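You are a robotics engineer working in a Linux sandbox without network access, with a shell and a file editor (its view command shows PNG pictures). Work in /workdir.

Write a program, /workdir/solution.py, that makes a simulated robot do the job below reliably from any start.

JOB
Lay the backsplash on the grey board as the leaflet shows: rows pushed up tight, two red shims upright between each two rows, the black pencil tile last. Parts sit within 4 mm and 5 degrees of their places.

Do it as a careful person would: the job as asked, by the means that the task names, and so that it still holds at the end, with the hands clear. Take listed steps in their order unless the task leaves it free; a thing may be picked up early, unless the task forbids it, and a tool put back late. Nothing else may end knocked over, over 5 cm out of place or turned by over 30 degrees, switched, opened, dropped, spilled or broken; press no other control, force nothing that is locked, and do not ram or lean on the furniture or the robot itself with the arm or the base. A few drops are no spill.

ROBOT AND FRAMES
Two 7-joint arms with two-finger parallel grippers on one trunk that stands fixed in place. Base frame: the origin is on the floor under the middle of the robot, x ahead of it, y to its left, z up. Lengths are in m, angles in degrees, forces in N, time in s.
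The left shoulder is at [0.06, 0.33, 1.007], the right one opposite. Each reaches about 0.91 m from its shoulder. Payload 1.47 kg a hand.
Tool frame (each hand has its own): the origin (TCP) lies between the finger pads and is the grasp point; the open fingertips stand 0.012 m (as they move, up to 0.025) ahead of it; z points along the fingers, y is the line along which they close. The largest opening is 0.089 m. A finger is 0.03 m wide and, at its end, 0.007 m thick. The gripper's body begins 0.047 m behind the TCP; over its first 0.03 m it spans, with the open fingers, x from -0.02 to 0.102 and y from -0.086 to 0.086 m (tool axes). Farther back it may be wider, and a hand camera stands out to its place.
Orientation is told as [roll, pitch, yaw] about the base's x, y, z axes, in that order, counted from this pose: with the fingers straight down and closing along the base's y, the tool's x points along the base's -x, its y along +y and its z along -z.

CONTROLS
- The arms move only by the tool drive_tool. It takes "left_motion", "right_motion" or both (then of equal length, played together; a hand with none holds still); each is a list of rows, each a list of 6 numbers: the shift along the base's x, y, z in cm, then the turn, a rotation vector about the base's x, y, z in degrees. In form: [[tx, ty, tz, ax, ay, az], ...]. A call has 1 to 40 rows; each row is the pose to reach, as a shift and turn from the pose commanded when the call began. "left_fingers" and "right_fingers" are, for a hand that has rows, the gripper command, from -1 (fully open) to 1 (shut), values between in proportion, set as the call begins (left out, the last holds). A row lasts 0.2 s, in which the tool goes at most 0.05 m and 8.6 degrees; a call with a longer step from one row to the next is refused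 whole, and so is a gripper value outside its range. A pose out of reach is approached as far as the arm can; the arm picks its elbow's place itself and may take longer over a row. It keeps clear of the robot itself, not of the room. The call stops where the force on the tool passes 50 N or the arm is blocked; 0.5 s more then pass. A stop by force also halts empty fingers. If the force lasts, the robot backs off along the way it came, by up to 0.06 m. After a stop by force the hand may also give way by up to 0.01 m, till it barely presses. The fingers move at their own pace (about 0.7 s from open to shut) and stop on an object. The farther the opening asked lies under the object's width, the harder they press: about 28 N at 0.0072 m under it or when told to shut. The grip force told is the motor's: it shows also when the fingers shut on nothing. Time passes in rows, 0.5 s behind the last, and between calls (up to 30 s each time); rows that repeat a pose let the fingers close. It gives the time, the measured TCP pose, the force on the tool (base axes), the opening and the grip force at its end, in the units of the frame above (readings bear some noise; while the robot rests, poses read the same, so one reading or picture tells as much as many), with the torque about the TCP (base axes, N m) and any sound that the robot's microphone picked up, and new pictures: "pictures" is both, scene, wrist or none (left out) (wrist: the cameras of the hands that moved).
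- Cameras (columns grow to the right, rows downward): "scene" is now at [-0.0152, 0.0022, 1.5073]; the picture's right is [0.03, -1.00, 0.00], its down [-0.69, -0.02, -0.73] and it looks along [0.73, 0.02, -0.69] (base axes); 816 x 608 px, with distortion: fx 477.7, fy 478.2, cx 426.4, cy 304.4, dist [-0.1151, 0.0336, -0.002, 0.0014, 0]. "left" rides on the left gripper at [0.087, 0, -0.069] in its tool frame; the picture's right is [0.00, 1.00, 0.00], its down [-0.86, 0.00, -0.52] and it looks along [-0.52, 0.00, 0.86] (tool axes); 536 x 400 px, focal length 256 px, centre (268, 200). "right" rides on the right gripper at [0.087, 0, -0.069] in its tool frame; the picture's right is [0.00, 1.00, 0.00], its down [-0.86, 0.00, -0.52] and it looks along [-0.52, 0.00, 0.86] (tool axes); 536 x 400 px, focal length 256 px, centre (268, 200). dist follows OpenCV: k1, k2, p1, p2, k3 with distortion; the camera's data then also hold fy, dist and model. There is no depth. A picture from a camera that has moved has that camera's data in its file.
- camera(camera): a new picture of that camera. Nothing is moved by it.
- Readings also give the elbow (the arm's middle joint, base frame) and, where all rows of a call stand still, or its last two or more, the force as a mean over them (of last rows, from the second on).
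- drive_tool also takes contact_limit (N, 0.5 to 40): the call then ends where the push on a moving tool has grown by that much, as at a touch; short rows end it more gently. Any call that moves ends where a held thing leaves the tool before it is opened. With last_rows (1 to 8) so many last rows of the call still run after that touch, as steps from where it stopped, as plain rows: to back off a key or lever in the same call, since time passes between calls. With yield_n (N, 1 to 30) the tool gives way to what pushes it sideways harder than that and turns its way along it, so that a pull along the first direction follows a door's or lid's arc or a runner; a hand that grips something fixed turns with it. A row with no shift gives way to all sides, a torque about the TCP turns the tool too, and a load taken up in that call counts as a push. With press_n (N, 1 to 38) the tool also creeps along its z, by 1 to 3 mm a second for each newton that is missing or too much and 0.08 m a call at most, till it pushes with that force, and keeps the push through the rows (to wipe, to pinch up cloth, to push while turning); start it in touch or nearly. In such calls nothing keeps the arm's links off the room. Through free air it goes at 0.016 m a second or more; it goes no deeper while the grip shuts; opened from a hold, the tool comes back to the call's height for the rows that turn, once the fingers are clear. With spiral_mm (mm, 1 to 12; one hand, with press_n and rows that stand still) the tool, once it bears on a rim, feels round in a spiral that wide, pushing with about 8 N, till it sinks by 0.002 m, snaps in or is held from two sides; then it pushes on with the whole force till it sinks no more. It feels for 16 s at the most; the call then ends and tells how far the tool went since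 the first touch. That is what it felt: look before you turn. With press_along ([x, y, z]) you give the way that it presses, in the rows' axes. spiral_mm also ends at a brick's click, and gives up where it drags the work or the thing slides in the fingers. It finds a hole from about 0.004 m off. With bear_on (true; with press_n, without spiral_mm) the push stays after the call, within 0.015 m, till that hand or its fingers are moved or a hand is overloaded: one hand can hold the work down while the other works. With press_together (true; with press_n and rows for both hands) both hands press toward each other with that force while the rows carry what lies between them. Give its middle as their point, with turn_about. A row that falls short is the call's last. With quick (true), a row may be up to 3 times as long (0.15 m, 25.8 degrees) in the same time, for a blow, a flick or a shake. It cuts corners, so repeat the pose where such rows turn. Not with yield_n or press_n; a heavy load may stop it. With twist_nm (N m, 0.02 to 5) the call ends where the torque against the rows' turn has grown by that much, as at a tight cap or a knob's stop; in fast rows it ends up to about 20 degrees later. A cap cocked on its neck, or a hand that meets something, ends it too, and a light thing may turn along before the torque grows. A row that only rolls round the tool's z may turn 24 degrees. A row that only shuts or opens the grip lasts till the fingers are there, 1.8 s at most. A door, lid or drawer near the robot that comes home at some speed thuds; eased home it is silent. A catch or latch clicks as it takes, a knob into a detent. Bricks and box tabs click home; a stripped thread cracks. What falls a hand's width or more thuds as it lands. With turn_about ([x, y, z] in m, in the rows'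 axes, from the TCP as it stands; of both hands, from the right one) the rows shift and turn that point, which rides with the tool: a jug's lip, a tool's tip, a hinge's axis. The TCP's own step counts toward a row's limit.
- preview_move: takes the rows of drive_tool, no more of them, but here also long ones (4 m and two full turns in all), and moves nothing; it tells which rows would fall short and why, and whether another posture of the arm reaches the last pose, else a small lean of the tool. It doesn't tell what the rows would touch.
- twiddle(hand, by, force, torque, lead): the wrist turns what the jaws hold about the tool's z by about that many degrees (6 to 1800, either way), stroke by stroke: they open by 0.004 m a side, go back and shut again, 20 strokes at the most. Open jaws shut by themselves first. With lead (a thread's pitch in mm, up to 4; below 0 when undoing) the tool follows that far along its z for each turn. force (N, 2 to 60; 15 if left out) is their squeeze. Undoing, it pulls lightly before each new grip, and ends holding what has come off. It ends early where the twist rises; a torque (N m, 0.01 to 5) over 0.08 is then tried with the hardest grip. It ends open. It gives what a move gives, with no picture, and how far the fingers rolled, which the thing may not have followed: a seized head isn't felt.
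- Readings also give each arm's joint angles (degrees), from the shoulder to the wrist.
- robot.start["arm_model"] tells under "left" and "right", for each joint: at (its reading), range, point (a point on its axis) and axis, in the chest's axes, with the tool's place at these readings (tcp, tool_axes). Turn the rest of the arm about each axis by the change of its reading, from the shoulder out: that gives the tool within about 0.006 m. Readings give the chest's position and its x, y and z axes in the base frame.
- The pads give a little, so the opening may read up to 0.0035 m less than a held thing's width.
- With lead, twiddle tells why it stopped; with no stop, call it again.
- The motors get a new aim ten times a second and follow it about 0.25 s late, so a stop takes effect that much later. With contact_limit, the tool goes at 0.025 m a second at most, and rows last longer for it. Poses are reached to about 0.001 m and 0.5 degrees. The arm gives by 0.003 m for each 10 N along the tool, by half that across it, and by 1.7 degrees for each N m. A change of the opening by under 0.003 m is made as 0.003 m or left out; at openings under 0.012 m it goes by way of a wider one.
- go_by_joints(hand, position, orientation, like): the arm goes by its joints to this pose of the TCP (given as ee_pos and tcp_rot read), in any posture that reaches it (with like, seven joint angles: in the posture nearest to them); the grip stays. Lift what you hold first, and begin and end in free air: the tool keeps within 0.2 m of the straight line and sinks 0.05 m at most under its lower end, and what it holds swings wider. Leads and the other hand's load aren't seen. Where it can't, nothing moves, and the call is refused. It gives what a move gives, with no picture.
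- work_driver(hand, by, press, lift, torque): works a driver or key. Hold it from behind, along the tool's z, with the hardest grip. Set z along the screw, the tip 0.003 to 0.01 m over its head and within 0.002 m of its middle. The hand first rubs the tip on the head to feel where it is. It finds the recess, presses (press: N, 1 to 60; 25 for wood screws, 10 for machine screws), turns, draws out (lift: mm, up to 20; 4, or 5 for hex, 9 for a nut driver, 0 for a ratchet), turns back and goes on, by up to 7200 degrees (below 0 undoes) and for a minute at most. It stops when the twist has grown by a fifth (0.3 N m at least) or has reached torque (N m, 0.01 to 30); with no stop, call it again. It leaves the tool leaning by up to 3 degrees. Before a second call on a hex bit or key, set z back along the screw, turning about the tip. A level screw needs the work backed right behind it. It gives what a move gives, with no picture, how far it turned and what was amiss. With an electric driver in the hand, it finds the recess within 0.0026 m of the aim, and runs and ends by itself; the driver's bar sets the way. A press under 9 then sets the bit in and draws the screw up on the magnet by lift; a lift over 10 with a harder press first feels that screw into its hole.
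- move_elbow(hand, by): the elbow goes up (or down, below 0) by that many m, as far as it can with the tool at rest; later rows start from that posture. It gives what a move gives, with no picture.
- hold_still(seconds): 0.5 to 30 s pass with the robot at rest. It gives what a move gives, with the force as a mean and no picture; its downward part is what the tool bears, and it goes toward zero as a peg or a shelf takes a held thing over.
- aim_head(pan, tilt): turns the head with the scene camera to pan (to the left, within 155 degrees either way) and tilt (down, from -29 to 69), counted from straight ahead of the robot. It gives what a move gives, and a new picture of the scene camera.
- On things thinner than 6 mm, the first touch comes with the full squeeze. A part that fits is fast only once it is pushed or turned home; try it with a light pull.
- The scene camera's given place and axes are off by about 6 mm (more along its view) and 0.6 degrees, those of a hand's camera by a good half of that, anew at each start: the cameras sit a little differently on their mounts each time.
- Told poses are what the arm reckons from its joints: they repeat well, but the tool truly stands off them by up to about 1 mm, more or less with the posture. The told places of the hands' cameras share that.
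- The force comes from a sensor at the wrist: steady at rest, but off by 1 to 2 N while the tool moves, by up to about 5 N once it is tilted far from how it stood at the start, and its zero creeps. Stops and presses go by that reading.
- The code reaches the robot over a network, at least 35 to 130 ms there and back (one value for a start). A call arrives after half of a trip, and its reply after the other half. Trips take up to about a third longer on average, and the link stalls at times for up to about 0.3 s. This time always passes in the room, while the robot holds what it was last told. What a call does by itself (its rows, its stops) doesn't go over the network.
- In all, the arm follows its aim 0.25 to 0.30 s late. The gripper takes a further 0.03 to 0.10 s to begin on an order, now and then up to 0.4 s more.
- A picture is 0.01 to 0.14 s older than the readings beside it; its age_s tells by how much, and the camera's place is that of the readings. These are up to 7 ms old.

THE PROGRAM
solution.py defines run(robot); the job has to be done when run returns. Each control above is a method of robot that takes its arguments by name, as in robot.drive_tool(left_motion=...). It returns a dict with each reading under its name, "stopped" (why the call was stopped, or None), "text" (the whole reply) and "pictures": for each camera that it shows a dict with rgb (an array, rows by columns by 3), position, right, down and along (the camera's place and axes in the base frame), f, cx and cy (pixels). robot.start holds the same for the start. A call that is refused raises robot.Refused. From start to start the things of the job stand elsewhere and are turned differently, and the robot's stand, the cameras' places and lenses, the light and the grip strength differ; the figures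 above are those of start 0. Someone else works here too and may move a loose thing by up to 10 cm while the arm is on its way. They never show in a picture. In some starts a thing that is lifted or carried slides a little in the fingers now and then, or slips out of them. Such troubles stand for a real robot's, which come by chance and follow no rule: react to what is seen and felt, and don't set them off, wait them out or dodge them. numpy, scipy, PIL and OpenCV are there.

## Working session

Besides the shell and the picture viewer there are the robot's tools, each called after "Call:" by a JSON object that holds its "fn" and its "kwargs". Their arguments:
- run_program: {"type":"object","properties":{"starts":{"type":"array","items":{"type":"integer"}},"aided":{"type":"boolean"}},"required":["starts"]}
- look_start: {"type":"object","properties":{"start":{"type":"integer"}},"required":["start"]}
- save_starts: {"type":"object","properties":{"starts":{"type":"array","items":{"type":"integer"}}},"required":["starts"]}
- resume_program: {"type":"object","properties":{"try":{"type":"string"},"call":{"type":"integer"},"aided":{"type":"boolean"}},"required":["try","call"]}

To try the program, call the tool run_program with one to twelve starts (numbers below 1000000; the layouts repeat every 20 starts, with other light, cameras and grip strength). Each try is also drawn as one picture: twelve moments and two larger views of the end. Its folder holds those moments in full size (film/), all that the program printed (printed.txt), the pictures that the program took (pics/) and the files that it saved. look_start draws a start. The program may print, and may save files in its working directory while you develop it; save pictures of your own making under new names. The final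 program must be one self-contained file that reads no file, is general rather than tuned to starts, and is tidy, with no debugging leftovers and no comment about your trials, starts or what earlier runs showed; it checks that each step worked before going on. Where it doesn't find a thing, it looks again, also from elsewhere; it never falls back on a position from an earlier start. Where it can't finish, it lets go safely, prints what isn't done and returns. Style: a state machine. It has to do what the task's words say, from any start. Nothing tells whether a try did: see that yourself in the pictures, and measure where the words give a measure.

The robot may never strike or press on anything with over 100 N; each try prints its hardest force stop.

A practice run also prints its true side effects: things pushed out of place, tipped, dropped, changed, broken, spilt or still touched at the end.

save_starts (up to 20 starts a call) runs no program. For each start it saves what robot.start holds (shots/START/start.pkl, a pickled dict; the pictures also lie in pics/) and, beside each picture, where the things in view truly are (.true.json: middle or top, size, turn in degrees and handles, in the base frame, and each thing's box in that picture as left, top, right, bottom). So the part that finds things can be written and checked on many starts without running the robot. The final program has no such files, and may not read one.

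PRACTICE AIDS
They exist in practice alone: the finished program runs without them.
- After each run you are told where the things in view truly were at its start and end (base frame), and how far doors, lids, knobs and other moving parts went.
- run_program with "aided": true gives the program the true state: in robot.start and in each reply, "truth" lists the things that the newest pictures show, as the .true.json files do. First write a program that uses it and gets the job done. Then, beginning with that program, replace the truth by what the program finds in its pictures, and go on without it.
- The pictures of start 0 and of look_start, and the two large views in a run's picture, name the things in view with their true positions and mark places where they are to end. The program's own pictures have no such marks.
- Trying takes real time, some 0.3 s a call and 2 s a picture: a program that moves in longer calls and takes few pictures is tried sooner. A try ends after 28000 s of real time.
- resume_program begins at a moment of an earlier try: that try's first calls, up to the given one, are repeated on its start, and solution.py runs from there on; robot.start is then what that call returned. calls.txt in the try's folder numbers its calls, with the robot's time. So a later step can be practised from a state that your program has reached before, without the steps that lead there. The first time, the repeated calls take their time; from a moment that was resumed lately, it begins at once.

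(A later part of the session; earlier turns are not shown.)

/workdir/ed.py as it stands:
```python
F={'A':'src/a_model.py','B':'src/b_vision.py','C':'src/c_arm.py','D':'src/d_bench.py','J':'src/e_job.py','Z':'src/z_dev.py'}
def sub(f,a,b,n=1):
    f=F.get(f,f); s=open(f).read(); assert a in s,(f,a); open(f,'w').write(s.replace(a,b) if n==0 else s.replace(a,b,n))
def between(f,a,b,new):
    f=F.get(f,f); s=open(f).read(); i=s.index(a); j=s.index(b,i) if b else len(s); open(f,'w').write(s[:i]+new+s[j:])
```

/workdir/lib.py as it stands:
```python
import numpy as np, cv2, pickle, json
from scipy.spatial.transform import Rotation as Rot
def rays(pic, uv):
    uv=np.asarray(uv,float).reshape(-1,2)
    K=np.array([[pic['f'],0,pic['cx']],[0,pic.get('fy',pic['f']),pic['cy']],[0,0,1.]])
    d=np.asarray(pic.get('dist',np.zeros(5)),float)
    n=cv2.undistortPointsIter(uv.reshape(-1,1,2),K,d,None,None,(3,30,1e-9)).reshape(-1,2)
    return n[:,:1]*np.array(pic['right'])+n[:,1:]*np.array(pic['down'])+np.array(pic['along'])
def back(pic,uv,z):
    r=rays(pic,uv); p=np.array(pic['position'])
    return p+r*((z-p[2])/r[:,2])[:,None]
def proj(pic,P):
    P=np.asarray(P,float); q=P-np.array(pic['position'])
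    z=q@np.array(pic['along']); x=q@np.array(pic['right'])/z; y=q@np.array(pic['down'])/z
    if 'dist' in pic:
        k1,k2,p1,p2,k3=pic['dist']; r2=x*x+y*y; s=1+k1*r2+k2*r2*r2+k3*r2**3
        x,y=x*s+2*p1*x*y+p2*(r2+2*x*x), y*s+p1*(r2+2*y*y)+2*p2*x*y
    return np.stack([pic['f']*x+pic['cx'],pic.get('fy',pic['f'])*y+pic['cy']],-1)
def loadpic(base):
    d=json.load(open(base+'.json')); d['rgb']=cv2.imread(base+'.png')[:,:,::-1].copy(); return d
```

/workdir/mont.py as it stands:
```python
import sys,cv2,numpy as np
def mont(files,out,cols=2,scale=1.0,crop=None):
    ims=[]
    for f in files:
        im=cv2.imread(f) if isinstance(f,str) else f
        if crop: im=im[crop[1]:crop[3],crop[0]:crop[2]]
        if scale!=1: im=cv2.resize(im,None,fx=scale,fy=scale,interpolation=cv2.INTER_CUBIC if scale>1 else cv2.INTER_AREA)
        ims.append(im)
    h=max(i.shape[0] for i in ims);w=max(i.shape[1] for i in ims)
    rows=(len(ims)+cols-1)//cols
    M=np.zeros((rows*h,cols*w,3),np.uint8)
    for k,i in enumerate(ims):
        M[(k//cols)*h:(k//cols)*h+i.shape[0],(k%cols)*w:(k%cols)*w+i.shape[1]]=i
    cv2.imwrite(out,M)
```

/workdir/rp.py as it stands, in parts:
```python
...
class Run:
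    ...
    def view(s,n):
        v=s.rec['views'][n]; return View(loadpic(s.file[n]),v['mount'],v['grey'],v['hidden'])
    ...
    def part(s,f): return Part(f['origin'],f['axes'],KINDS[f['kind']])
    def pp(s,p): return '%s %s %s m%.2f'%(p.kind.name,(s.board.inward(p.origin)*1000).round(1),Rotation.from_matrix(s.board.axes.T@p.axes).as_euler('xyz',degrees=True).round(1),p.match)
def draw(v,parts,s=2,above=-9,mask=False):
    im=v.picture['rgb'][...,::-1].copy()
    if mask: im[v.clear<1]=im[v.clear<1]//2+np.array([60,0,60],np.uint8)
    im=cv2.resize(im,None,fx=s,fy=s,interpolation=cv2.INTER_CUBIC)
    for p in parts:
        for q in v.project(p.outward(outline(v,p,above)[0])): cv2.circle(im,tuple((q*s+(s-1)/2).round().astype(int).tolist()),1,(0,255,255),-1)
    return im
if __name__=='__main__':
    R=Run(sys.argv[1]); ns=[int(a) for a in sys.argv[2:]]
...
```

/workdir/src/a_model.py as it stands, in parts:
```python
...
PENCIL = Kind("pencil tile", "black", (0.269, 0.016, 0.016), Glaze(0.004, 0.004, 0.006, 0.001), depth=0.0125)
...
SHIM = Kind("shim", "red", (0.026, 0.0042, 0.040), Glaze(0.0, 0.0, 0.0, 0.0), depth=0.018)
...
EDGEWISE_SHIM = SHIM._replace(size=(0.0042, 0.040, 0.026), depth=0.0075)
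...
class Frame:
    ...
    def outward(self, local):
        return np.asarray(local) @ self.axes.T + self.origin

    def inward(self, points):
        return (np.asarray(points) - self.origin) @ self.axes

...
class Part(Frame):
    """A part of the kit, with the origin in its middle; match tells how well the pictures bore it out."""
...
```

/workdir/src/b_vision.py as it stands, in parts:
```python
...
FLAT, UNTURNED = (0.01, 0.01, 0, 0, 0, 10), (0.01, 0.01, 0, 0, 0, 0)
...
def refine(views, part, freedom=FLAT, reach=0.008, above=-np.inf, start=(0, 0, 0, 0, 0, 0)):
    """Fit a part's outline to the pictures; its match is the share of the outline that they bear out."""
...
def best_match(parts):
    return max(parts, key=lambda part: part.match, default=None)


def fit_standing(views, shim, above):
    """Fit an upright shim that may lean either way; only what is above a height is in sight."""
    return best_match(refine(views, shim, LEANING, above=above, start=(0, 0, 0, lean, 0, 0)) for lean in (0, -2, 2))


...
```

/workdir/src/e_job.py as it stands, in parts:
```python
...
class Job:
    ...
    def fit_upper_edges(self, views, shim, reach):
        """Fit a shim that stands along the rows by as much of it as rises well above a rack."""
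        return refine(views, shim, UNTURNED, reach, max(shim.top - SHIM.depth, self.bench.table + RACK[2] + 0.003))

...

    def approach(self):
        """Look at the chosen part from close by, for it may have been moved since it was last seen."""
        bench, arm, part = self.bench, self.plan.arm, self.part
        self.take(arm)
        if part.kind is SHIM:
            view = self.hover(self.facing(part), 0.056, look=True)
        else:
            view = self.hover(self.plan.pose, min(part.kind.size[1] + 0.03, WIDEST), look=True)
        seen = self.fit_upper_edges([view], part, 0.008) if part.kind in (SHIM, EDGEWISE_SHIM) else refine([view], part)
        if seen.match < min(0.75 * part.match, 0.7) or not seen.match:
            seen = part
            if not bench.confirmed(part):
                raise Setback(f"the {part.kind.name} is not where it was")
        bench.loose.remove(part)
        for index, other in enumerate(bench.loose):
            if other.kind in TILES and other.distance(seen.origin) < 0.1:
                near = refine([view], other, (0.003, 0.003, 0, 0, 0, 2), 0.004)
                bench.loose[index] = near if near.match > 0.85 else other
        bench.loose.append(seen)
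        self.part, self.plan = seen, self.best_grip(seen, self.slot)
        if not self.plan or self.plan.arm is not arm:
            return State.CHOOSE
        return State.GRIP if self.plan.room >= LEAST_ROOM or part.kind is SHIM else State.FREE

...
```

```bash
cd /workdir && sed -n 795,925p runs/041_start44/log.txt | cut -c1-200 | grep -v "check \(white\|green\|blue\).*uvh \[ *[0-9][0-9]\.\| TRUE"
```

```text
  check shim uvh [ 52.6 109.8  20. ] rpy [ 1.9 -0.  90.9] m0.83 err [ 0.5 -0.2  0.9]
  check shim uvh [  52.2 -109.9   20. ] rpy [ 0.6  0.  89.4] m1.00 err [ 0.1  0.1 -0.6]
  check blue tile uvh [133.2  82.    5. ] rpy [ 0.   0.  89.5] m0.84 err [-0.2 -0.5 -0.5]
  check white tile uvh [134.7 -27.    5. ] rpy [ 0.   0.  89.7] m1.00 err [ 0.1  0.5 -0.3]
  check green half tile uvh [ 133.7 -110.2    5. ] rpy [ 0.   0.  89.9] m0.71 err [ 0.3 -0.2 -0.1]
  check shim uvh [106.7 109.   20. ] rpy [ 1.4 -0.  91.2] m1.00 err [ 0.4 -1.   1.2]
  check shim uvh [ 106.7 -109.8   20. ] rpy [ 1.7  0.  88.7] m1.00 err [ 0.4  0.2 -1.3]
  check white half tile uvh [187.7 109.8   5. ] rpy [ 0.  0. 90.] m0.99 err [ 0.1 -0.2  0. ]
  check blue tile uvh [189.   27.4   5. ] rpy [ 0.   0.  90.6] m0.95 err [-0.4 -0.1  0.6]
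  check white tile uvh [187.8 -82.5   5. ] rpy [ 0.   0.  90.1] m1.00 err [ 0.2 -0.   0.1]
  check shim uvh [160.6 110.4  20. ] rpy [ 1.  -0.  91.3] m0.98 err [0.1 0.4 1.3]
  check shim uvh [ 160.9 -109.3   20. ] rpy [ 1.2  0.  88.7] m1.00 err [ 0.4  0.7 -1.3]
CHOOSE [blue tile of row 4 at +28 mm]
APPROACH [pencil tile of row 5 at +0 mm]
   #413 t994.9 drive r n9 uvh[  94.5 -183.    77.9] rot[  0.1   0.1 169.5] F[0.1 0.7 0.6] w0.0456 j[ 18  -7 -10 150  -2  36  21]  PIC 
  seen pencil tile uvh [  94.8 -182.1   -3. ] rpy [  0.    0.  -10.2] m1.00 ('right', array([-10.1,   0. ,   0. ]), np.float64(0.013000000000000001))
GRIP [pencil tile of row 5 at +0 mm]
   #414 t996.5 drive r n5 uvh[ 104.6 -183.8   39. ] rot[  0.1   0.1 170.1] F[0.4 0.3 0.9] w0.0216 j[ 18   1 -10 150   0  29  19]  
   #415 t999.1 drive r n10 uvh[ 104.9 -184.    18. ] rot[  0.1   0.1 170.1] F[0.2 0.3 0.9] w0.0216 j[ 18   5  -9 150   2  25  18] contact_limit=4.0 
   #416 t1000.7 drive r n4 uvh[ 104.9 -184.    18. ] rot[  0.1   0.2 170.1] F[-0.3  0.   2.8] w0.0160 j[ 18   5  -9 150   2  25  18]  
CARRY [pencil tile of row 5 at +0 mm]
   #417 t1005.2 drive r n20 uvh[ 205.3 -264.7   81.2] rot[   0.     0.1 -111.9] F[ 0.3  0.4 -0.6] w0.0160 j[  9  11 -12 128   4  41 -74]  
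   #418 t1006.4 drive r n3 uvh[ 228.5 -284.6   81.7] rot[  0.1   0.2 -93.6] F[0.  0.4 0.8] w0.0364 j[  8  15 -14 122   6  43 -96]  
  SETBACK TEST drop of pencil tile
RECOVER [pencil tile of row 5 at +0 mm]
   #419 t1007.6 drive r n3 uvh[ 228.1 -283.9   99.4] rot[  0.1   0.2 -93.7] F[0.1 0.4 0.6] w0.0364 j[  8  13 -14 122   5  46 -95]  
CHOOSE [pencil tile of row 5 at +0 mm]
SEEK [pencil tile of row 5 at +0 mm]
   #420 t1011.8 drive r n18 uvh[ -20.1 -330.5  269.4] rot[   0.    -0.1 -179.8] F[0.3 0.5 0.8] w0.0364 j[ -9 -46  -8 145  -6  80 -14]  
   #421 camera
   #422 t1014.7 drive r n10 uvh[ 187.1 -271.6  159.9] rot[   0.    28.  -179.8] F[0.2 1.1 1.2] w0.0888 j[  1 -13  -6 153   4  12  -9]  PIC 
   #423 t1016.5 drive r n6 uvh[ 106.9 -187.2  159.7] rot[   0.    28.1 -179.8] F[0.4 1.1 1. ] w0.0888 j[  1 -31  10 167   1  16  10]  PIC 
   #424 t1018.6 drive r n8 uvh[ 106.3 -357.4  160. ] rot[   0.1   28.1 -179.8] F[0.3 1.  1.1] w0.0888 j[ -1 -28 -22 163   1  17 -23]  PIC 
CHOOSE [pencil tile of row 5 at +0 mm]
APPROACH [None]
   #425 t1022.6 drive r n15 uvh[ 214.3 -241.1   84.7] rot[   0.4    4.2 -111.6] F[0.2 0.5 0.7] w0.0464 j[ 28  12 -30 128  15  41 -81]  PIC 
  seen pencil tile uvh [ 214.9 -240.1   13.2] rpy [-0.4 -3.8 68.5] m0.84 ('right', array([68.5,  3.8,  0.4]), 0.018)
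GRIP [None]
   #426 t1024.2 drive r n5 uvh[ 213.5 -242.4   50.3] rot[   0.6    3.7 -111.6] F[0.2 0.6 0.5] w0.0272 j[ 27  17 -28 129  19  36 -84]  
   #427 t1026.4 drive r n8 uvh[ 214.  -241.    34.4] rot[   0.6    3.7 -111.6] F[0.2 0.4 0.9] w0.0272 j[ 28  20 -28 128  22  34 -86] contact_limit=4.0 
   #428 t1027.9 drive r n4 uvh[ 213.7 -241.6   34.2] rot[   0.4    4.1 -111.2] F[0.2 0.8 0.8] w0.0160 j[ 27  20 -28 128  23  34 -87]  
PARK [None]
   #429 t1032.0 drive r n17 uvh[ 134.9 -430.1   80.9] rot[   0.     0.5 -179.6] F[ 0.4  0.5 -0.4] w0.0160 j[ 25  10 -51 134  12  40 -35]  
   #430 t1033.1 drive r n3 uvh[ 134.3 -430.    42.6] rot[   0.     0.4 -179.6] F[ 0.5  0.4 -0.4] w0.0160 j[ 21  16 -46 135  21  35 -42]  
   #431 t1037.0 drive r n27 uvh[ 134.6 -430.3   21.9] rot[   0.     0.1 -179.6] F[0.2 0.8 0.9] w0.0160 j[ 18  20 -42 135  25  33 -44] contact_limit=3.0 stopped in row 17 (right hand): TOUCH
   #432 t1038.6 drive r n4 uvh[ 134.4 -430.3   21.9] rot[   0.     0.6 -179.6] F[0.4 0.6 0.8] w0.0204 j[ 18  20 -42 135  26  32 -45]  
   #433 t1039.8 drive r n3 uvh[ 134.1 -430.    62.1] rot[   0.1    0.6 -179.6] F[0.4 0.6 0.7] w0.0204 j[ 23  13 -48 135  16  37 -38]  
CHOOSE [None]
CHECK [None]
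   #434 t1043.7 drive r n17 uvh[150.1   0.5 130.1] rot[   0.1    0.2 -179.7] F[0.6 0.7 0.6] w0.0000 j[ 57   8 -27 123   4  50  27]  PIC 
   #435 t1045.7 drive r n7 uvh[ 10.1  -0.2 129.6] rot[  -0.2   15.2 -179.9] F[0.6 0.9 0.7] w0.0000 j[ 58 -20 -13 156 -26  36  65]  PIC 
  check shim uvh [ 52.6 109.6  20. ] rpy [ 2. -0. 91.] m0.83 err [ 0.5 -0.4  1. ]
  check shim uvh [  52.3 -110.1   20. ] rpy [ 0.9  0.  89.3] m1.00 err [ 0.2 -0.1 -0.7]
  check blue tile uvh [133.5  81.8   5. ] rpy [ 0.   0.  89.7] m0.84 err [ 0.1 -0.7 -0.3]
  check white tile uvh [134.9 -27.3   5. ] rpy [ 0.   0.  89.3] m1.00 err [ 0.3  0.2 -0.7]
  check green half tile uvh [ 133.9 -110.5    5. ] rpy [ 0.   0.  89.8] m0.72 err [ 0.5 -0.5 -0.2]
  check shim uvh [106.6 108.8  20. ] rpy [ 1.3 -0.  91.2] m1.00 err [ 0.3 -1.2  1.2]
  check shim uvh [ 106.7 -110.    20. ] rpy [ 1.8  0.  88.7] m1.00 err [ 0.4 -0.  -1.3]
  check white half tile uvh [187.8 109.7   5. ] rpy [ 0.   0.  90.3] m1.00 err [ 0.2 -0.3  0.3]
  check blue tile uvh [189.   27.3   5. ] rpy [ 0.   0.  90.5] m0.98 err [-0.4 -0.2  0.5]
  check white tile uvh [187.6 -82.7   5. ] rpy [ 0.   0.  90.5] m1.00 err [ 0.  -0.2  0.5]
  check shim uvh [160.6 110.2  20. ] rpy [ 0.8 -0.  91.2] m1.00 err [0.1 0.2 1.2]
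  check shim uvh [ 160.9 -109.4   20. ] rpy [ 1.5  0.  88.6] m1.00 err [ 0.4  0.6 -1.4]
CHOOSE [None]
APPROACH [pencil tile of row 5 at +0 mm]
   #436 t1050.5 drive r n18 uvh[ 135.3 -430.    78.2] rot[   0.     0.4 -179.8] F[0.5 0.7 0.6] w0.0456 j[  88  -17 -113  134  -24   42   -8]  PIC 
  seen pencil tile uvh [ 135.  -430.8   -3. ] rpy [0.  0.  0.3] m0.87 ('right', array([0.3, 0. , 0. ]), 0.018)
GRIP [pencil tile of row 5 at +0 mm]
   #437 t1052.2 drive r n5 uvh[ 135.  -430.3   34.9] rot[   0.     0.4 -179.7] F[0.3 0.6 0.7] w0.0268 j[  96  -24 -123  134  -34   37   -2]  
   #438 t1054.4 drive r n8 uvh[ 134.9 -430.6   18.4] rot[   0.     0.4 -179.7] F[0.4 0.5 0.8] w0.0268 j[  98  -26 -126  134  -38   36    1] contact_limit=4.0 
   #439 t1056.0 drive r n4 uvh[ 135.  -430.4   17.6] rot[   0.     0.4 -179.7] F[0.6 1.3 0.9] w0.0160 j[  99  -27 -126  134  -38   36    1]  
CARRY [pencil tile of row 5 at +0 mm]
   #440 t1064.2 drive r n38 uvh[233.3  -0.2  80.6] rot[  0.2   0.5 -89.5] F[ 0.4  0.7 -0.8] w0.0160 j[ 152  -45 -116  106  -47   60  -35]  
SET_DOWN [pencil tile of row 5 at +0 mm]
   #441 t1065.7 drive r n5 uvh[233.4 -10.4  65.6] rot[  0.1  -4.5 -90. ] F[ 0.5  0.7 -0.5] w0.0160 j[ 156  -45 -119  104  -49   63  -33]  
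   #442 t1070.7 drive r n30 uvh[233.6  -9.8  36.4] rot[  0.1  -4.3 -90. ] F[0.4 0.9 0. ] w0.0160 j[ 157  -48 -121  105  -52   61  -31] contact_limit=3.0 stopped in row 22 (right hand): TOUCH
   #443 t1071.9 drive r n3 uvh[233.5 -10.2  39. ] rot[  0.1  -4.4 -90.1] F[ 0.5  0.9 -0.5] w0.0160 j[ 157  -48 -121  105  -52   61  -31]  
   #444 t1079.4 drive r n35 uvh[233.5  24.3  39.2] rot[  0.1  -4.4 -90.1] F[ 0.5  0.6 -0.5] w0.0160 j[ 162  -50 -121  100  -52   63  -29] contact_limit=2.5 
   #445 t1081.2 drive r n6 uvh[233.2 -33.8  65.7] rot[  0.1  -4.4 -90.1] F[ 0.7  0.6 -0.4] w0.0160 j[ 152  -44 -118  107  -50   62  -34]  
   #446 t1085.9 drive r n30 uvh[233.5 -32.7  36.1] rot[  0.1  -4.2 -90.1] F[0.4 0.6 0.4] w0.0160 j[ 153  -47 -120  107  -53   60  -32] contact_limit=3.0 stopped in row 21 (right hand): TOUCH
   #447 t1087.1 drive r n3 uvh[233.3 -33.   39.5] rot[  0.1  -4.6 -89.6] F[ 0.4  0.7 -0.5] w0.0160 j[ 153  -47 -120  107  -53   60  -33]  
   #448 t1094.9 drive r n36 uvh[233.4   1.6  39.7] rot[  0.1  -4.6 -89.6] F[ 0.5  0.7 -0.7] w0.0160 j[ 159  -49 -120  103  -53   62  -30] contact_limit=2.5 
  SETBACK the pencil tile did not find the batten
RECOVER [pencil tile of row 5 at +0 mm]
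   #449 t1099.9 drive r n22 uvh[ -20.8 -330.3  268.9] rot[   0.     0.3 -179.9] F[ 0.7  0.9 -0.6] w0.0160 j[ 39 -63 -37 143 -33  94  18]  
   #450 t1101.8 go_by r n0 uvh[ -20.5 -330.1  268.8] rot[   0.    0. -180.] F[ 0.4  0.8 -0.6] w0.0160 j[-20 -45  -1 145  -1  80 -20]  
PARK [pencil tile of row 5 at +0 mm]
   #451 t1104.4 drive r n10 uvh[ 134.9 -430.6  309. ] rot[  -0.1    0.4 -180. ] F[ 0.6  0.8 -0.6] w0.0160 j[-20  -8  -6 111  -1  77 -25]  
   #452 t1107.2 drive r n11 uvh[ 134.9 -429.5   42.6] rot[  -0.1    0.3 -180. ] F[ 0.5  0.7 -0.8] w0.0160 j[-19  11  -6 136   3  33 -28]  
   #453 t1111.8 drive r n27 uvh[ 135.7 -429.8   16.8] rot[  -0.1    0.3 -180. ] F[0.7 1.  0.2] w0.0160 j[-20  15  -6 136   4  29 -28] contact_limit=3.0 stopped in row 20 (right hand): TOUCH
   #454 t1113.4 drive r n4 uvh[ 134.6 -429.7   16.6] rot[  -0.1    0.3 -180. ] F[0.4 1.  0.7] w0.0204 j[-20  15  -6 136   4  29 -28]  
   #455 t1114.5 drive r n3 uvh[ 135.  -430.2   56.9] rot[  -0.1    0.3 -180. ] F[0.5 0.8 0.5] w0.0204 j[-19   9  -6 135   2  35 -27]  
CHOOSE [None]
APPROACH [pencil tile of row 5 at +0 mm]
   #456 t1115.8 drive r n3 uvh[ 134.4 -429.9   77.6] rot[  -0.1    0.3 -180. ] F[0.6 0.7 0.4] w0.0204 j[-19   7  -7 134   2  39 -27]  
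   #457 t1116.9 drive r n3 uvh[ 134.4 -429.9   77.6] rot[  -0.1    0.3 -180. ] F[0.4 0.7 0.4] w0.0464 j[-19   7  -7 134   2  39 -27]  PIC 
  seen pencil tile uvh [ 135.  -429.9   -3. ] rpy [0. 0. 0.] m0.87 ('right', array([0., 0., 0.]), 0.018)
GRIP [pencil tile of row 5 at +0 mm]
   #458 t1118.8 drive r n5 uvh[ 135.7 -430.1   34.7] rot[  -0.1   -0.2 -180. ] F[0.3 0.5 0.5] w0.0272 j[-19  13  -6 135   3  32 -28]  
   #459 t1120.9 drive r n8 uvh[ 135.3 -430.    18. ] rot[  -0.1   -0.2 -180. ] F[0.6 0.6 0.5] w0.0272 j[-19  15  -6 135   3  30 -28] contact_limit=4.0 
   #460 t1122.5 drive r n4 uvh[ 135.5 -430.    18.1] rot[  -0.1   -0.2 -180. ] F[-0.3  0.8  1.1] w0.0160 j[-19  15  -6 135   3  30 -28]  
CARRY [pencil tile of row 5 at +0 mm]
   #461 t1130.7 drive r n38 uvh[233.1   1.2  80.4] rot[ -0.1  -0.1 -90.1] F[ 0.5  0.5 -0.8] w0.0160 j[ 10  26  18 108 -10  48 -57]  
SET_DOWN [pencil tile of row 5 at +0 mm]
   #462 t1132.2 drive r n5 uvh[233.3 -10.   65.7] rot[  0.1  -5.2 -90.1] F[ 0.3  0.7 -0.6] w0.0160 j[ 13  27  15 107 -15  50 -53]  
   #463 t1136.9 drive r n30 uvh[233.3  -9.6  37.6] rot[  0.1  -5.2 -90.1] F[ 0.4  0.5 -0.7] w0.0160 j[ 13  30  15 108 -17  46 -52] contact_limit=3.0 stopped in row 20 (right hand): TOUCH
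   #464 t1138.1 drive r n3 uvh[233.3 -10.   40.6] rot[  0.1  -5.2 -90.1] F[ 0.3  0.7 -0.5] w0.0160 j[ 13  30  15 108 -16  47 -52]  
   #465 t1145.7 drive r n35 uvh[233.3  25.7  40.5] rot[  0.1  -5.2 -90.1] F[ 0.2  0.6 -0.8] w0.0160 j[ 16  33  15 103 -17  49 -49] contact_limit=2.5 
   #466 t1147.4 drive r n6 uvh[233.3 -32.8  65.9] rot[  0.1  -5.2 -90.1] F[ 0.3  1.  -0.7] w0.0160 j[ 11  26  15 110 -15  49 -55]  
   #467 t1152.3 drive r n30 uvh[234.  -31.8  37.1] rot[  0.1  -5.1 -90.1] F[-0.1  0.8  0.7] w0.0160 j[ 11  29  14 110 -16  45 -54] contact_limit=3.0 stopped in row 22 (right hand): TOUCH
   #468 t1153.7 drive r n4 uvh[233.4 -33.3  39.8] rot[  0.1  -5.2 -90.1] F[ 0.3  0.8 -0.9] w0.0160 j[ 11  28  14 110 -16  45 -54]  
   #469 t1161.5 drive r n36 uvh[233.1   2.3  39.9] rot[  0.1  -5.2 -90.1] F[ 0.2  0.6 -0.7] w0.0160 j[ 14  31  15 106 -17  48 -51] contact_limit=2.5 
  SETBACK the pencil tile did not find the batten
RECOVER [pencil tile of row 5 at +0 mm]
PARK [pencil tile of row 5 at +0 mm]
   #470 t1166.3 drive r n21 uvh[ 135.9 -430.8   80.8] rot[   0.    -0.2 -179.9] F[ 0.1  0.8 -0.5] w0.0160 j[-16   7 -10 134   2  40 -27]  
```

View /workdir/runs/041_start44/film.png

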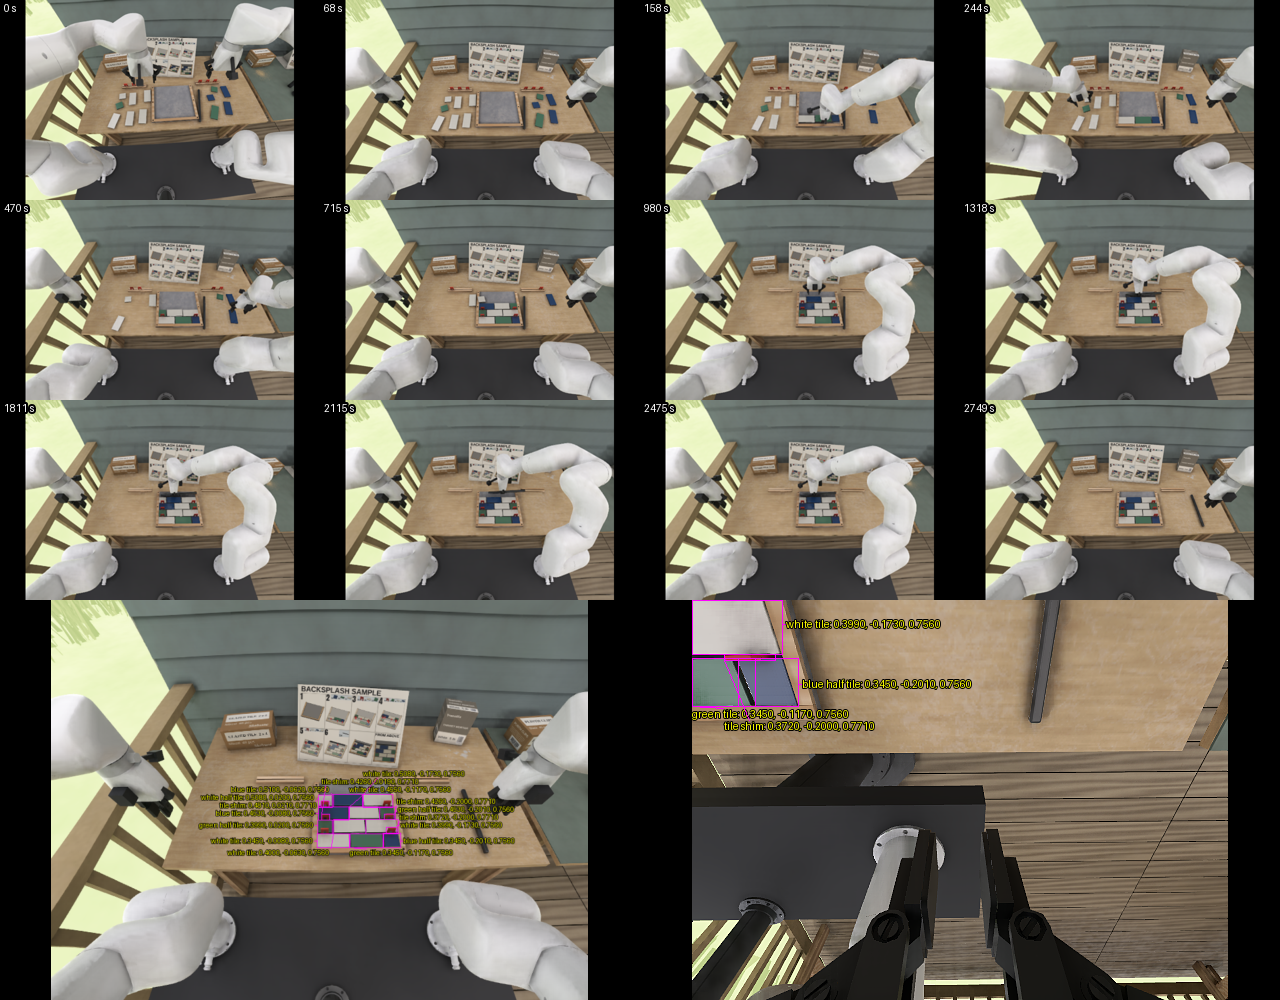

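```bash
cd /workdir && cat > t_p.py <<'E'
from rp import *
R=Run('41.44'); ims=[]
for n,(uvh,rpy) in [(k,((.2148,-.240,.0132),[-0.4,-3.8,68.3])) for k in (422,423,424,425)]+[(k,((.135,-.4308,-.003),[0,0,0.3])) for k in (436,457)]:
    p=Part(R.board.outward(uvh),R.board.axes@Rotation.from_euler('xyz',rpy,degrees=True).as_matrix(),PENCIL)
    ims.append(draw(R.view(n),[p],1))
mont(ims,'/workdir/v/a.png',3)
E
python3 t_p.py
```

```text
(no output)
```

View /workdir/v/a.png

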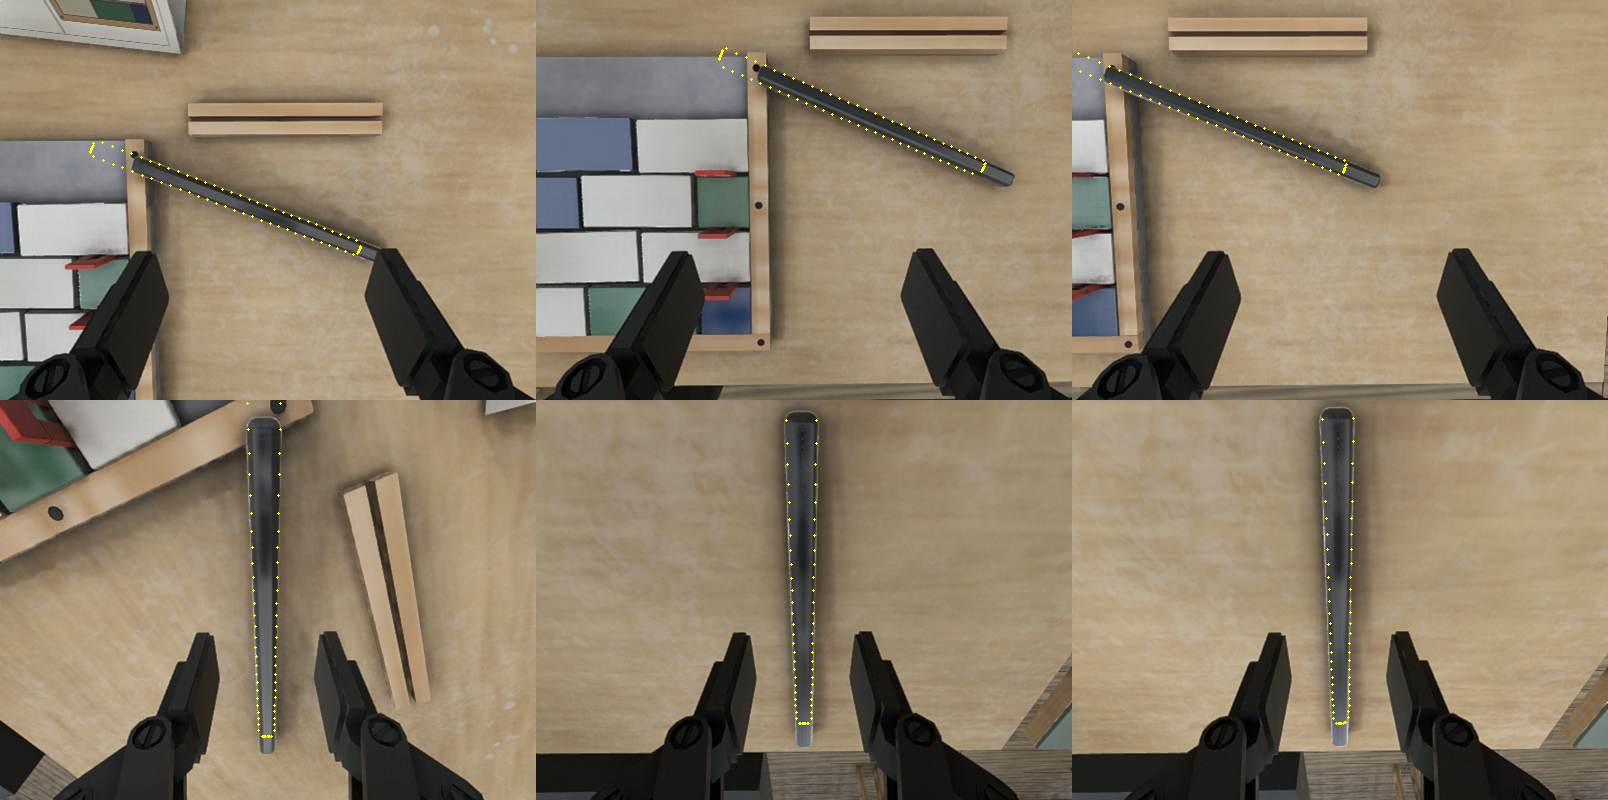

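```bash
cd /workdir && cat > t_sl.py <<'E'
from rp import *
from multiprocessing import Pool
def one(d):
    out=[]
    try: R=Run(d)
    except Exception: return out
    for f in [f for f in R.fits if f['state']=='approach' and f['kind']=='pencil tile' and f['freedom']==FLAT][:3]:
        if f['views'][0] not in R.file: continue
        v=[R.view(f['views'][0])]; p=R.part(f)
        ways=np.arange(-0.096,0.1,0.012)
        fs=[refine(v,replace(p,origin=p.outward((w,0,0)))) for w in ways]
        ms=np.array([x.match for x in fs]); k=ms.argmax(); z=fs[8]
        out.append('%s %d m0 %.2f best %.2f shift %.0f | %s'%(d[5:],f['views'][0],z.match,ms[k],z.inward(fs[k].origin)[0]*1000,' '.join('%2d'%min(99,m*100) for m in ms)))
    return out
if __name__=='__main__':
    with Pool(2) as p:
        for o in p.imap(one,sorted(glob.glob('runs/0[234]*_*'))):
            for s in o: print(s,flush=True)
E
timeout 560 python3 t_sl.py > sl.txt; wc -l sl.txt; awk '$4<0.93 || $8>3 || $8<-3' sl.txt | head -60; echo; head -8 sl.txt
```

```text
108 sl.txt
022_start8 801 m0 0.77 best 0.83 shift 59 | 44 48 51 55 59 60 72 76 77 75 80 81 82 83 82 80 80
025_start31 418 m0 0.89 best 0.89 shift -0 | 73 72 81 76 75 79 79 89 89 85 82 82 81 80 79 78 77
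026_start31 409 m0 0.91 best 0.91 shift -0 | 70 70 73 74 72 73 72 90 90 76 73 75 70 69 70 67 64
026_start45 347 m0 0.91 best 0.91 shift -0 | 61 63 64 60 65 68 68 90 90 90 80 75 75 76 72 70 72
032_start47 419 m0 0.92 best 0.93 shift 0 | 42 46 46 53 53 77 77 88 91 88 93 77 82 83 76 78 80
032_start51 493 m0 0.89 best 0.89 shift 0 | 83 82 87 85 84 83 87 86 89 89 81 83 83 79 81 80 76
032_start51 500 m0 0.89 best 0.89 shift 0 | 83 84 88 85 86 83 87 87 89 89 81 83 83 79 81 80 76
040_start45 685 m0 0.91 best 0.92 shift -0 | 58 59 60 57 61 64 67 92 90 92 81 75 76 78 72 75 75
041_start44 425 m0 0.84 best 0.93 shift -27 | 60 63 68 71 92 89 92 92 83 82 82 81 80 79 78 76 75
041_start44 436 m0 0.87 best 1.00 shift -36 | 71 68 69 73 99 99 99 84 86 81 82 84 78 79 81 73 75

020_start3 149 m0 1.00 best 1.00 shift -0 | 55 55 60 63 65 69 80 99 99 99 85 82 82 83 79 78 80
020_start3 638 m0 1.00 best 1.00 shift -0 | 57 57 57 60 65 69 78 99 99 99 85 84 84 83 81 80 80
020_start5 705 m0 0.95 best 0.95 shift -0 | 66 67 68 70 65 67 71 95 95 95 81 80 77 78 77 76 75
020_start5 712 m0 0.97 best 0.97 shift -0 | 63 63 66 67 64 68 71 96 96 96 85 85 85 82 83 82 79
021_start1 875 m0 1.00 best 1.00 shift -0 | 72 68 69 68 77 75 75 99 99 99 99 88 88 84 84 81 80
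021_start4 586 m0 0.98 best 0.98 shift -0 | 60 60 60 59 63 68 72 98 98 98 98 85 84 84 83 81 80
021_start5 733 m0 0.94 best 0.94 shift -0 | 65 67 66 69 64 65 68 93 93 93 78 78 75 75 75 71 68
021_start5 740 m0 1.00 best 1.00 shift -0 | 63 64 66 67 63 68 69 99 99 99 86 85 85 84 83 82 81
```

```bash
cd /workdir && cat > e45.py <<'E'
from ed import *
sub('B','''def fit_standing(views''','''def fit_lengthwise(views, pencil):
    """Fit a pencil tile that may be far off along its length, which only its ends give away."""
    unmoved, *moved = (refine(views, replace(pencil, origin=pencil.outward((way, 0, 0))))
                       for way in (0, *np.arange(-0.102, 0.103, 0.012)))
    best = best_match(moved)
    return best if best.match > unmoved.match + 0.05 else unmoved


def fit_standing(views''')
sub('J','''        seen = self.fit_upper_edges([view], part, 0.008) if part.kind in (SHIM, EDGEWISE_SHIM) else refine([view], part)
''','''        if part.kind in (SHIM, EDGEWISE_SHIM):
            seen = self.fit_upper_edges([view], part, 0.008)
        else:
            seen = fit_lengthwise([view], part) if part.kind is PENCIL else refine([view], part)
''')
E
PYTHONPATH=. python3 e45.py && python3 - <<'E'
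from rp import *
R=Run('22.8'); ims=[]
for R,n in ((Run('22.8'),801),(Run('32.51'),493),(Run('25.31'),418)):
    f=[f for f in R.fits if f['state']=='approach' and f['kind']=='pencil tile' and f['views']==[n]][0]
    v=R.view(n); p=fit_lengthwise([v],R.part(f)); print(R.pp(R.part(f)),R.pp(p)); ims.append(draw(v,[p],1))
mont(ims,'/workdir/v/a.png',3)
E
```

```text
pencil tile [231.7   0.8  13.5] [  5.7   1.3 -89.9] m0.90 pencil tile [232.7 -53.2  12.4] [  5.7   1.3 -90. ] m0.84
pencil tile [ 124.5 -171.    -3. ] [ 0.   0.  -2.7] m0.90 pencil tile [ 125.5 -171.3   -3. ] [ 0.   0.  -2.8] m0.89
pencil tile [ 124.6 -170.7   -3. ] [ 0.   0.  -2.8] m0.90 pencil tile [ 125.5 -171.1   -3. ] [ 0.   0.  -2.7] m0.89
```

View /workdir/v/a.png

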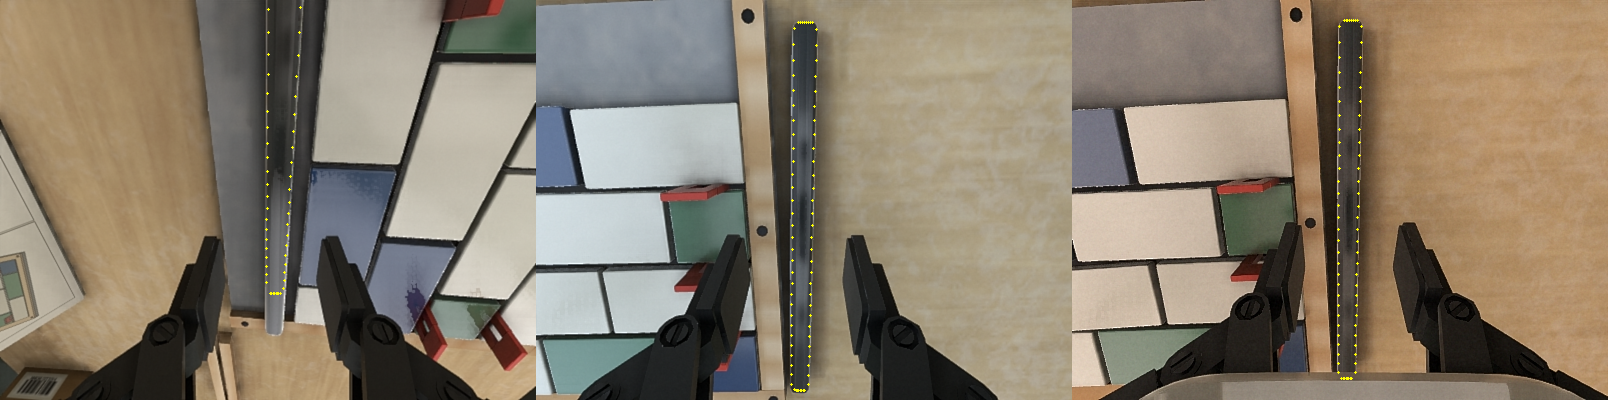

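```bash
cd /workdir && grep -n "fit_lengthwise" -A32 src/b_vision.py | head -70; grep -n "fit_lengthwise" -B12 -A12 src/d_bench.py src/e_job.py; cat sl.txt | tail -30; wc -l src/*.py
```

```text
236:def fit_lengthwise(views, pencil):
237-    """Fit a pencil tile that may be far off along its length, which only its ends give away."""
238-    unmoved, *moved = (refine(views, replace(pencil, origin=pencil.outward((way, 0, 0))))
239-                       for way in (0, *np.arange(-0.102, 0.103, 0.012)))
240-    best = best_match(moved)
241-    return best if best.match > unmoved.match + 0.05 else unmoved
242-
243-
244-def fit_standing(views, shim, above):
245-    """Fit an upright shim that may lean either way; only what is above a height is in sight."""
246-    return best_match(refine(views, shim, LEANING, above=above, start=(0, 0, 0, lean, 0, 0)) for lean in (0, -2, 2))
247-
248-
249-def red_mask(view, near, known):
250-    """The pixels of the red patch nearest to a point, apart from those of the known shims."""
251-    red = (view.unexplained("red", known) > 0.5) * view.silhouette([near + 0.045 * CORNERS])
252-    pixels = np.argwhere(cv2.morphologyEx(red, cv2.MORPH_OPEN, np.ones((3, 3))))
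253-    if not len(pixels):
254-        return red
255-    _, labels = cv2.connectedComponents(cv2.dilate(red, np.ones((7, 7))))
256-    nearest = pixels[np.linalg.norm(pixels - view.project(near)[::-1], axis=1).argmin()]
257-    return red * (labels == labels[tuple(nearest)])
258-
259-
260-def triangulate(views, masks, near):
261-    """The point in line with the middles of the masks."""
262-    middles = [np.argwhere(mask).mean(0)[::-1] for mask in masks]
263-    return least_squares(lambda point: np.ravel([view.project(point) for view in views] - np.array(middles)),
264-                         near, x_scale=0.001).x
265-
266-
267-def overlap(views, masks, shim):
268-    """How well a shim's silhouettes agree with the masks, from 0 to 1."""
src/e_job.py-441-
src/e_job.py-442-    def approach(self):
src/e_job.py-443-        """Look at the chosen part from close by, for it may have been moved since it was last seen."""
src/e_job.py-444-        bench, arm, part = self.bench, self.plan.arm, self.part
src/e_job.py-445-        self.take(arm)
src/e_job.py-446-        if part.kind is SHIM:
src/e_job.py-447-            view = self.hover(self.facing(part), 0.056, look=True)
src/e_job.py-448-        else:
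src/e_job.py-449-            view = self.hover(self.plan.pose, min(part.kind.size[1] + 0.03, WIDEST), look=True)
src/e_job.py-450-        if part.kind in (SHIM, EDGEWISE_SHIM):
src/e_job.py-451-            seen = self.fit_upper_edges([view], part, 0.008)
src/e_job.py-452-        else:
src/e_job.py:453:            seen = fit_lengthwise([view], part) if part.kind is PENCIL else refine([view], part)
src/e_job.py-454-        if seen.match < min(0.75 * part.match, 0.7) or not seen.match:
src/e_job.py-455-            seen = part
src/e_job.py-456-            if not bench.confirmed(part):
src/e_job.py-457-                raise Setback(f"the {part.kind.name} is not where it was")
src/e_job.py-458-        bench.loose.remove(part)
src/e_job.py-459-        for index, other in enumerate(bench.loose):
src/e_job.py-460-            if other.kind in TILES and other.distance(seen.origin) < 0.1:
src/e_job.py-461-                near = refine([view], other, (0.003, 0.003, 0, 0, 0, 2), 0.004)
src/e_job.py-462-                bench.loose[index] = near if near.match > 0.85 else other
src/e_job.py-463-        bench.loose.append(seen)
src/e_job.py-464-        self.part, self.plan = seen, self.best_grip(seen, self.slot)
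src/e_job.py-465-        if not self.plan or self.plan.arm is not arm:
037_start60 554 m0 1.00 best 1.00 shift -0 | 52 55 60 65 72 78 78 99 99 99 84 83 79 80 80 75 76
037_start73 699 m0 1.00 best 1.00 shift -0 | 51 52 57 60 63 69 78 99 99 99 99 84 84 83 81 80 80
038_start61 632 m0 0.98 best 0.98 shift -0 | 63 64 69 71 65 80 80 98 98 98 87 84 84 85 79 78 78
038_start62 599 m0 1.00 best 1.00 shift -0 | 68 65 76 76 76 86 89 99 99 99 99 84 84 83 81 80 80
038_start69 556 m0 0.98 best 0.98 shift -0 | 67 65 71 75 72 73 85 98 98 98 98 87 84 82 81 80 78
038_start71 783 m0 1.00 best 1.00 shift 0 | 72 76 78 75 80 81 84 88 99 99 79 79 75 73 73 75 70
038_start71 790 m0 0.99 best 0.99 shift -0 | 76 76 80 79 80 81 83 98 98 98 80 81 78 77 78 76 74
039_start46 505 m0 1.00 best 1.00 shift 0 | 63 62 66 67 63 72 72 82 99 99 86 86 85 84 84 82 81
039_start78 620 m0 1.00 best 1.00 shift -0 | 61 61 59 61 65 72 82 99 99 99 85 85 84 83 82 80 80
040_start45 685 m0 0.91 best 0.92 shift -0 | 58 59 60 57 61 64 67 92 90 92 81 75 76 78 72 75 75
040_start45 692 m0 0.98 best 0.98 shift -0 | 61 60 64 60 63 68 69 98 98 98 86 84 83 84 82 81 81
040_start47 598 m0 0.97 best 0.98 shift 0 | 42 50 48 57 63 65 96 96 96 98 98 79 82 81 76 78 75
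040_start47 605 m0 0.97 best 0.97 shift -0 | 51 56 59 60 65 67 96 96 96 96 83 80 82 81 77 78 77
040_start50 662 m0 1.00 best 1.00 shift -0 | 75 79 80 79 85 80 80 99 99 99 86 86 85 84 84 82 81
040_start58 700 m0 0.97 best 0.98 shift -0 | 59 60 60 64 69 71 98 96 96 96 82 80 84 79 79 80 75
040_start59 592 m0 1.00 best 1.00 shift -0 | 63 67 66 75 68 68 71 99 99 99 86 85 85 84 83 82 80
040_start66 583 m0 1.00 best 1.00 shift -0 | 63 63 65 67 67 67 71 99 99 99 86 85 85 84 83 82 81
041_start41 497 m0 1.00 best 1.00 shift -0 | 68 67 75 75 75 78 78 99 99 99 99 84 84 86 86 82 82
041_start41 510 m0 0.95 best 0.95 shift -0 | 73 74 77 79 81 80 95 95 95 95 75 67 64 60 59 57 55
041_start41 521 m0 0.98 best 0.98 shift -0 | 64 69 68 67 68 67 77 98 98 98 85 87 84 85 85 80 80
041_start44 413 m0 1.00 best 1.00 shift -0 | 52 55 61 63 65 68 81 99 99 99 85 84 84 83 81 80 80
041_start44 425 m0 0.84 best 0.93 shift -27 | 60 63 68 71 92 89 92 92 83 82 82 81 80 79 78 76 75
041_start44 436 m0 0.87 best 1.00 shift -36 | 71 68 69 73 99 99 99 84 86 81 82 84 78 79 81 73 75
041_start52 609 m0 1.00 best 1.00 shift -0 | 65 66 66 69 65 68 72 99 99 99 86 86 85 84 84 82 81
041_start53 495 m0 1.00 best 1.00 shift -0 | 60 60 60 64 64 72 80 99 99 99 99 84 84 83 81 80 80
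041_start53 508 m0 0.95 best 0.95 shift -0 | 51 53 61 61 61 63 78 95 95 93 77 76 80 73 72 76 68
041_start53 535 m0 1.00 best 1.00 shift -0 | 52 55 60 63 65 69 99 99 99 99 85 84 84 83 81 80 84
041_start55 566 m0 1.00 best 1.00 shift -0 | 56 59 63 63 63 68 99 99 99 99 99 85 84 83 82 81 80
041_start57 604 m0 1.00 best 1.00 shift -0 | 60 60 61 63 65 69 81 99 99 99 85 84 84 83 81 80 80
041_start57 611 m0 1.00 best 1.00 shift -0 | 63 63 64 71 72 72 84 99 99 99 85 84 84 83 81 80 80
   152 src/a_model.py
   309 src/b_vision.py
   229 src/c_arm.py
   279 src/d_bench.py
   876 src/e_job.py
   156 src/z_dev.py
  2001 total
```

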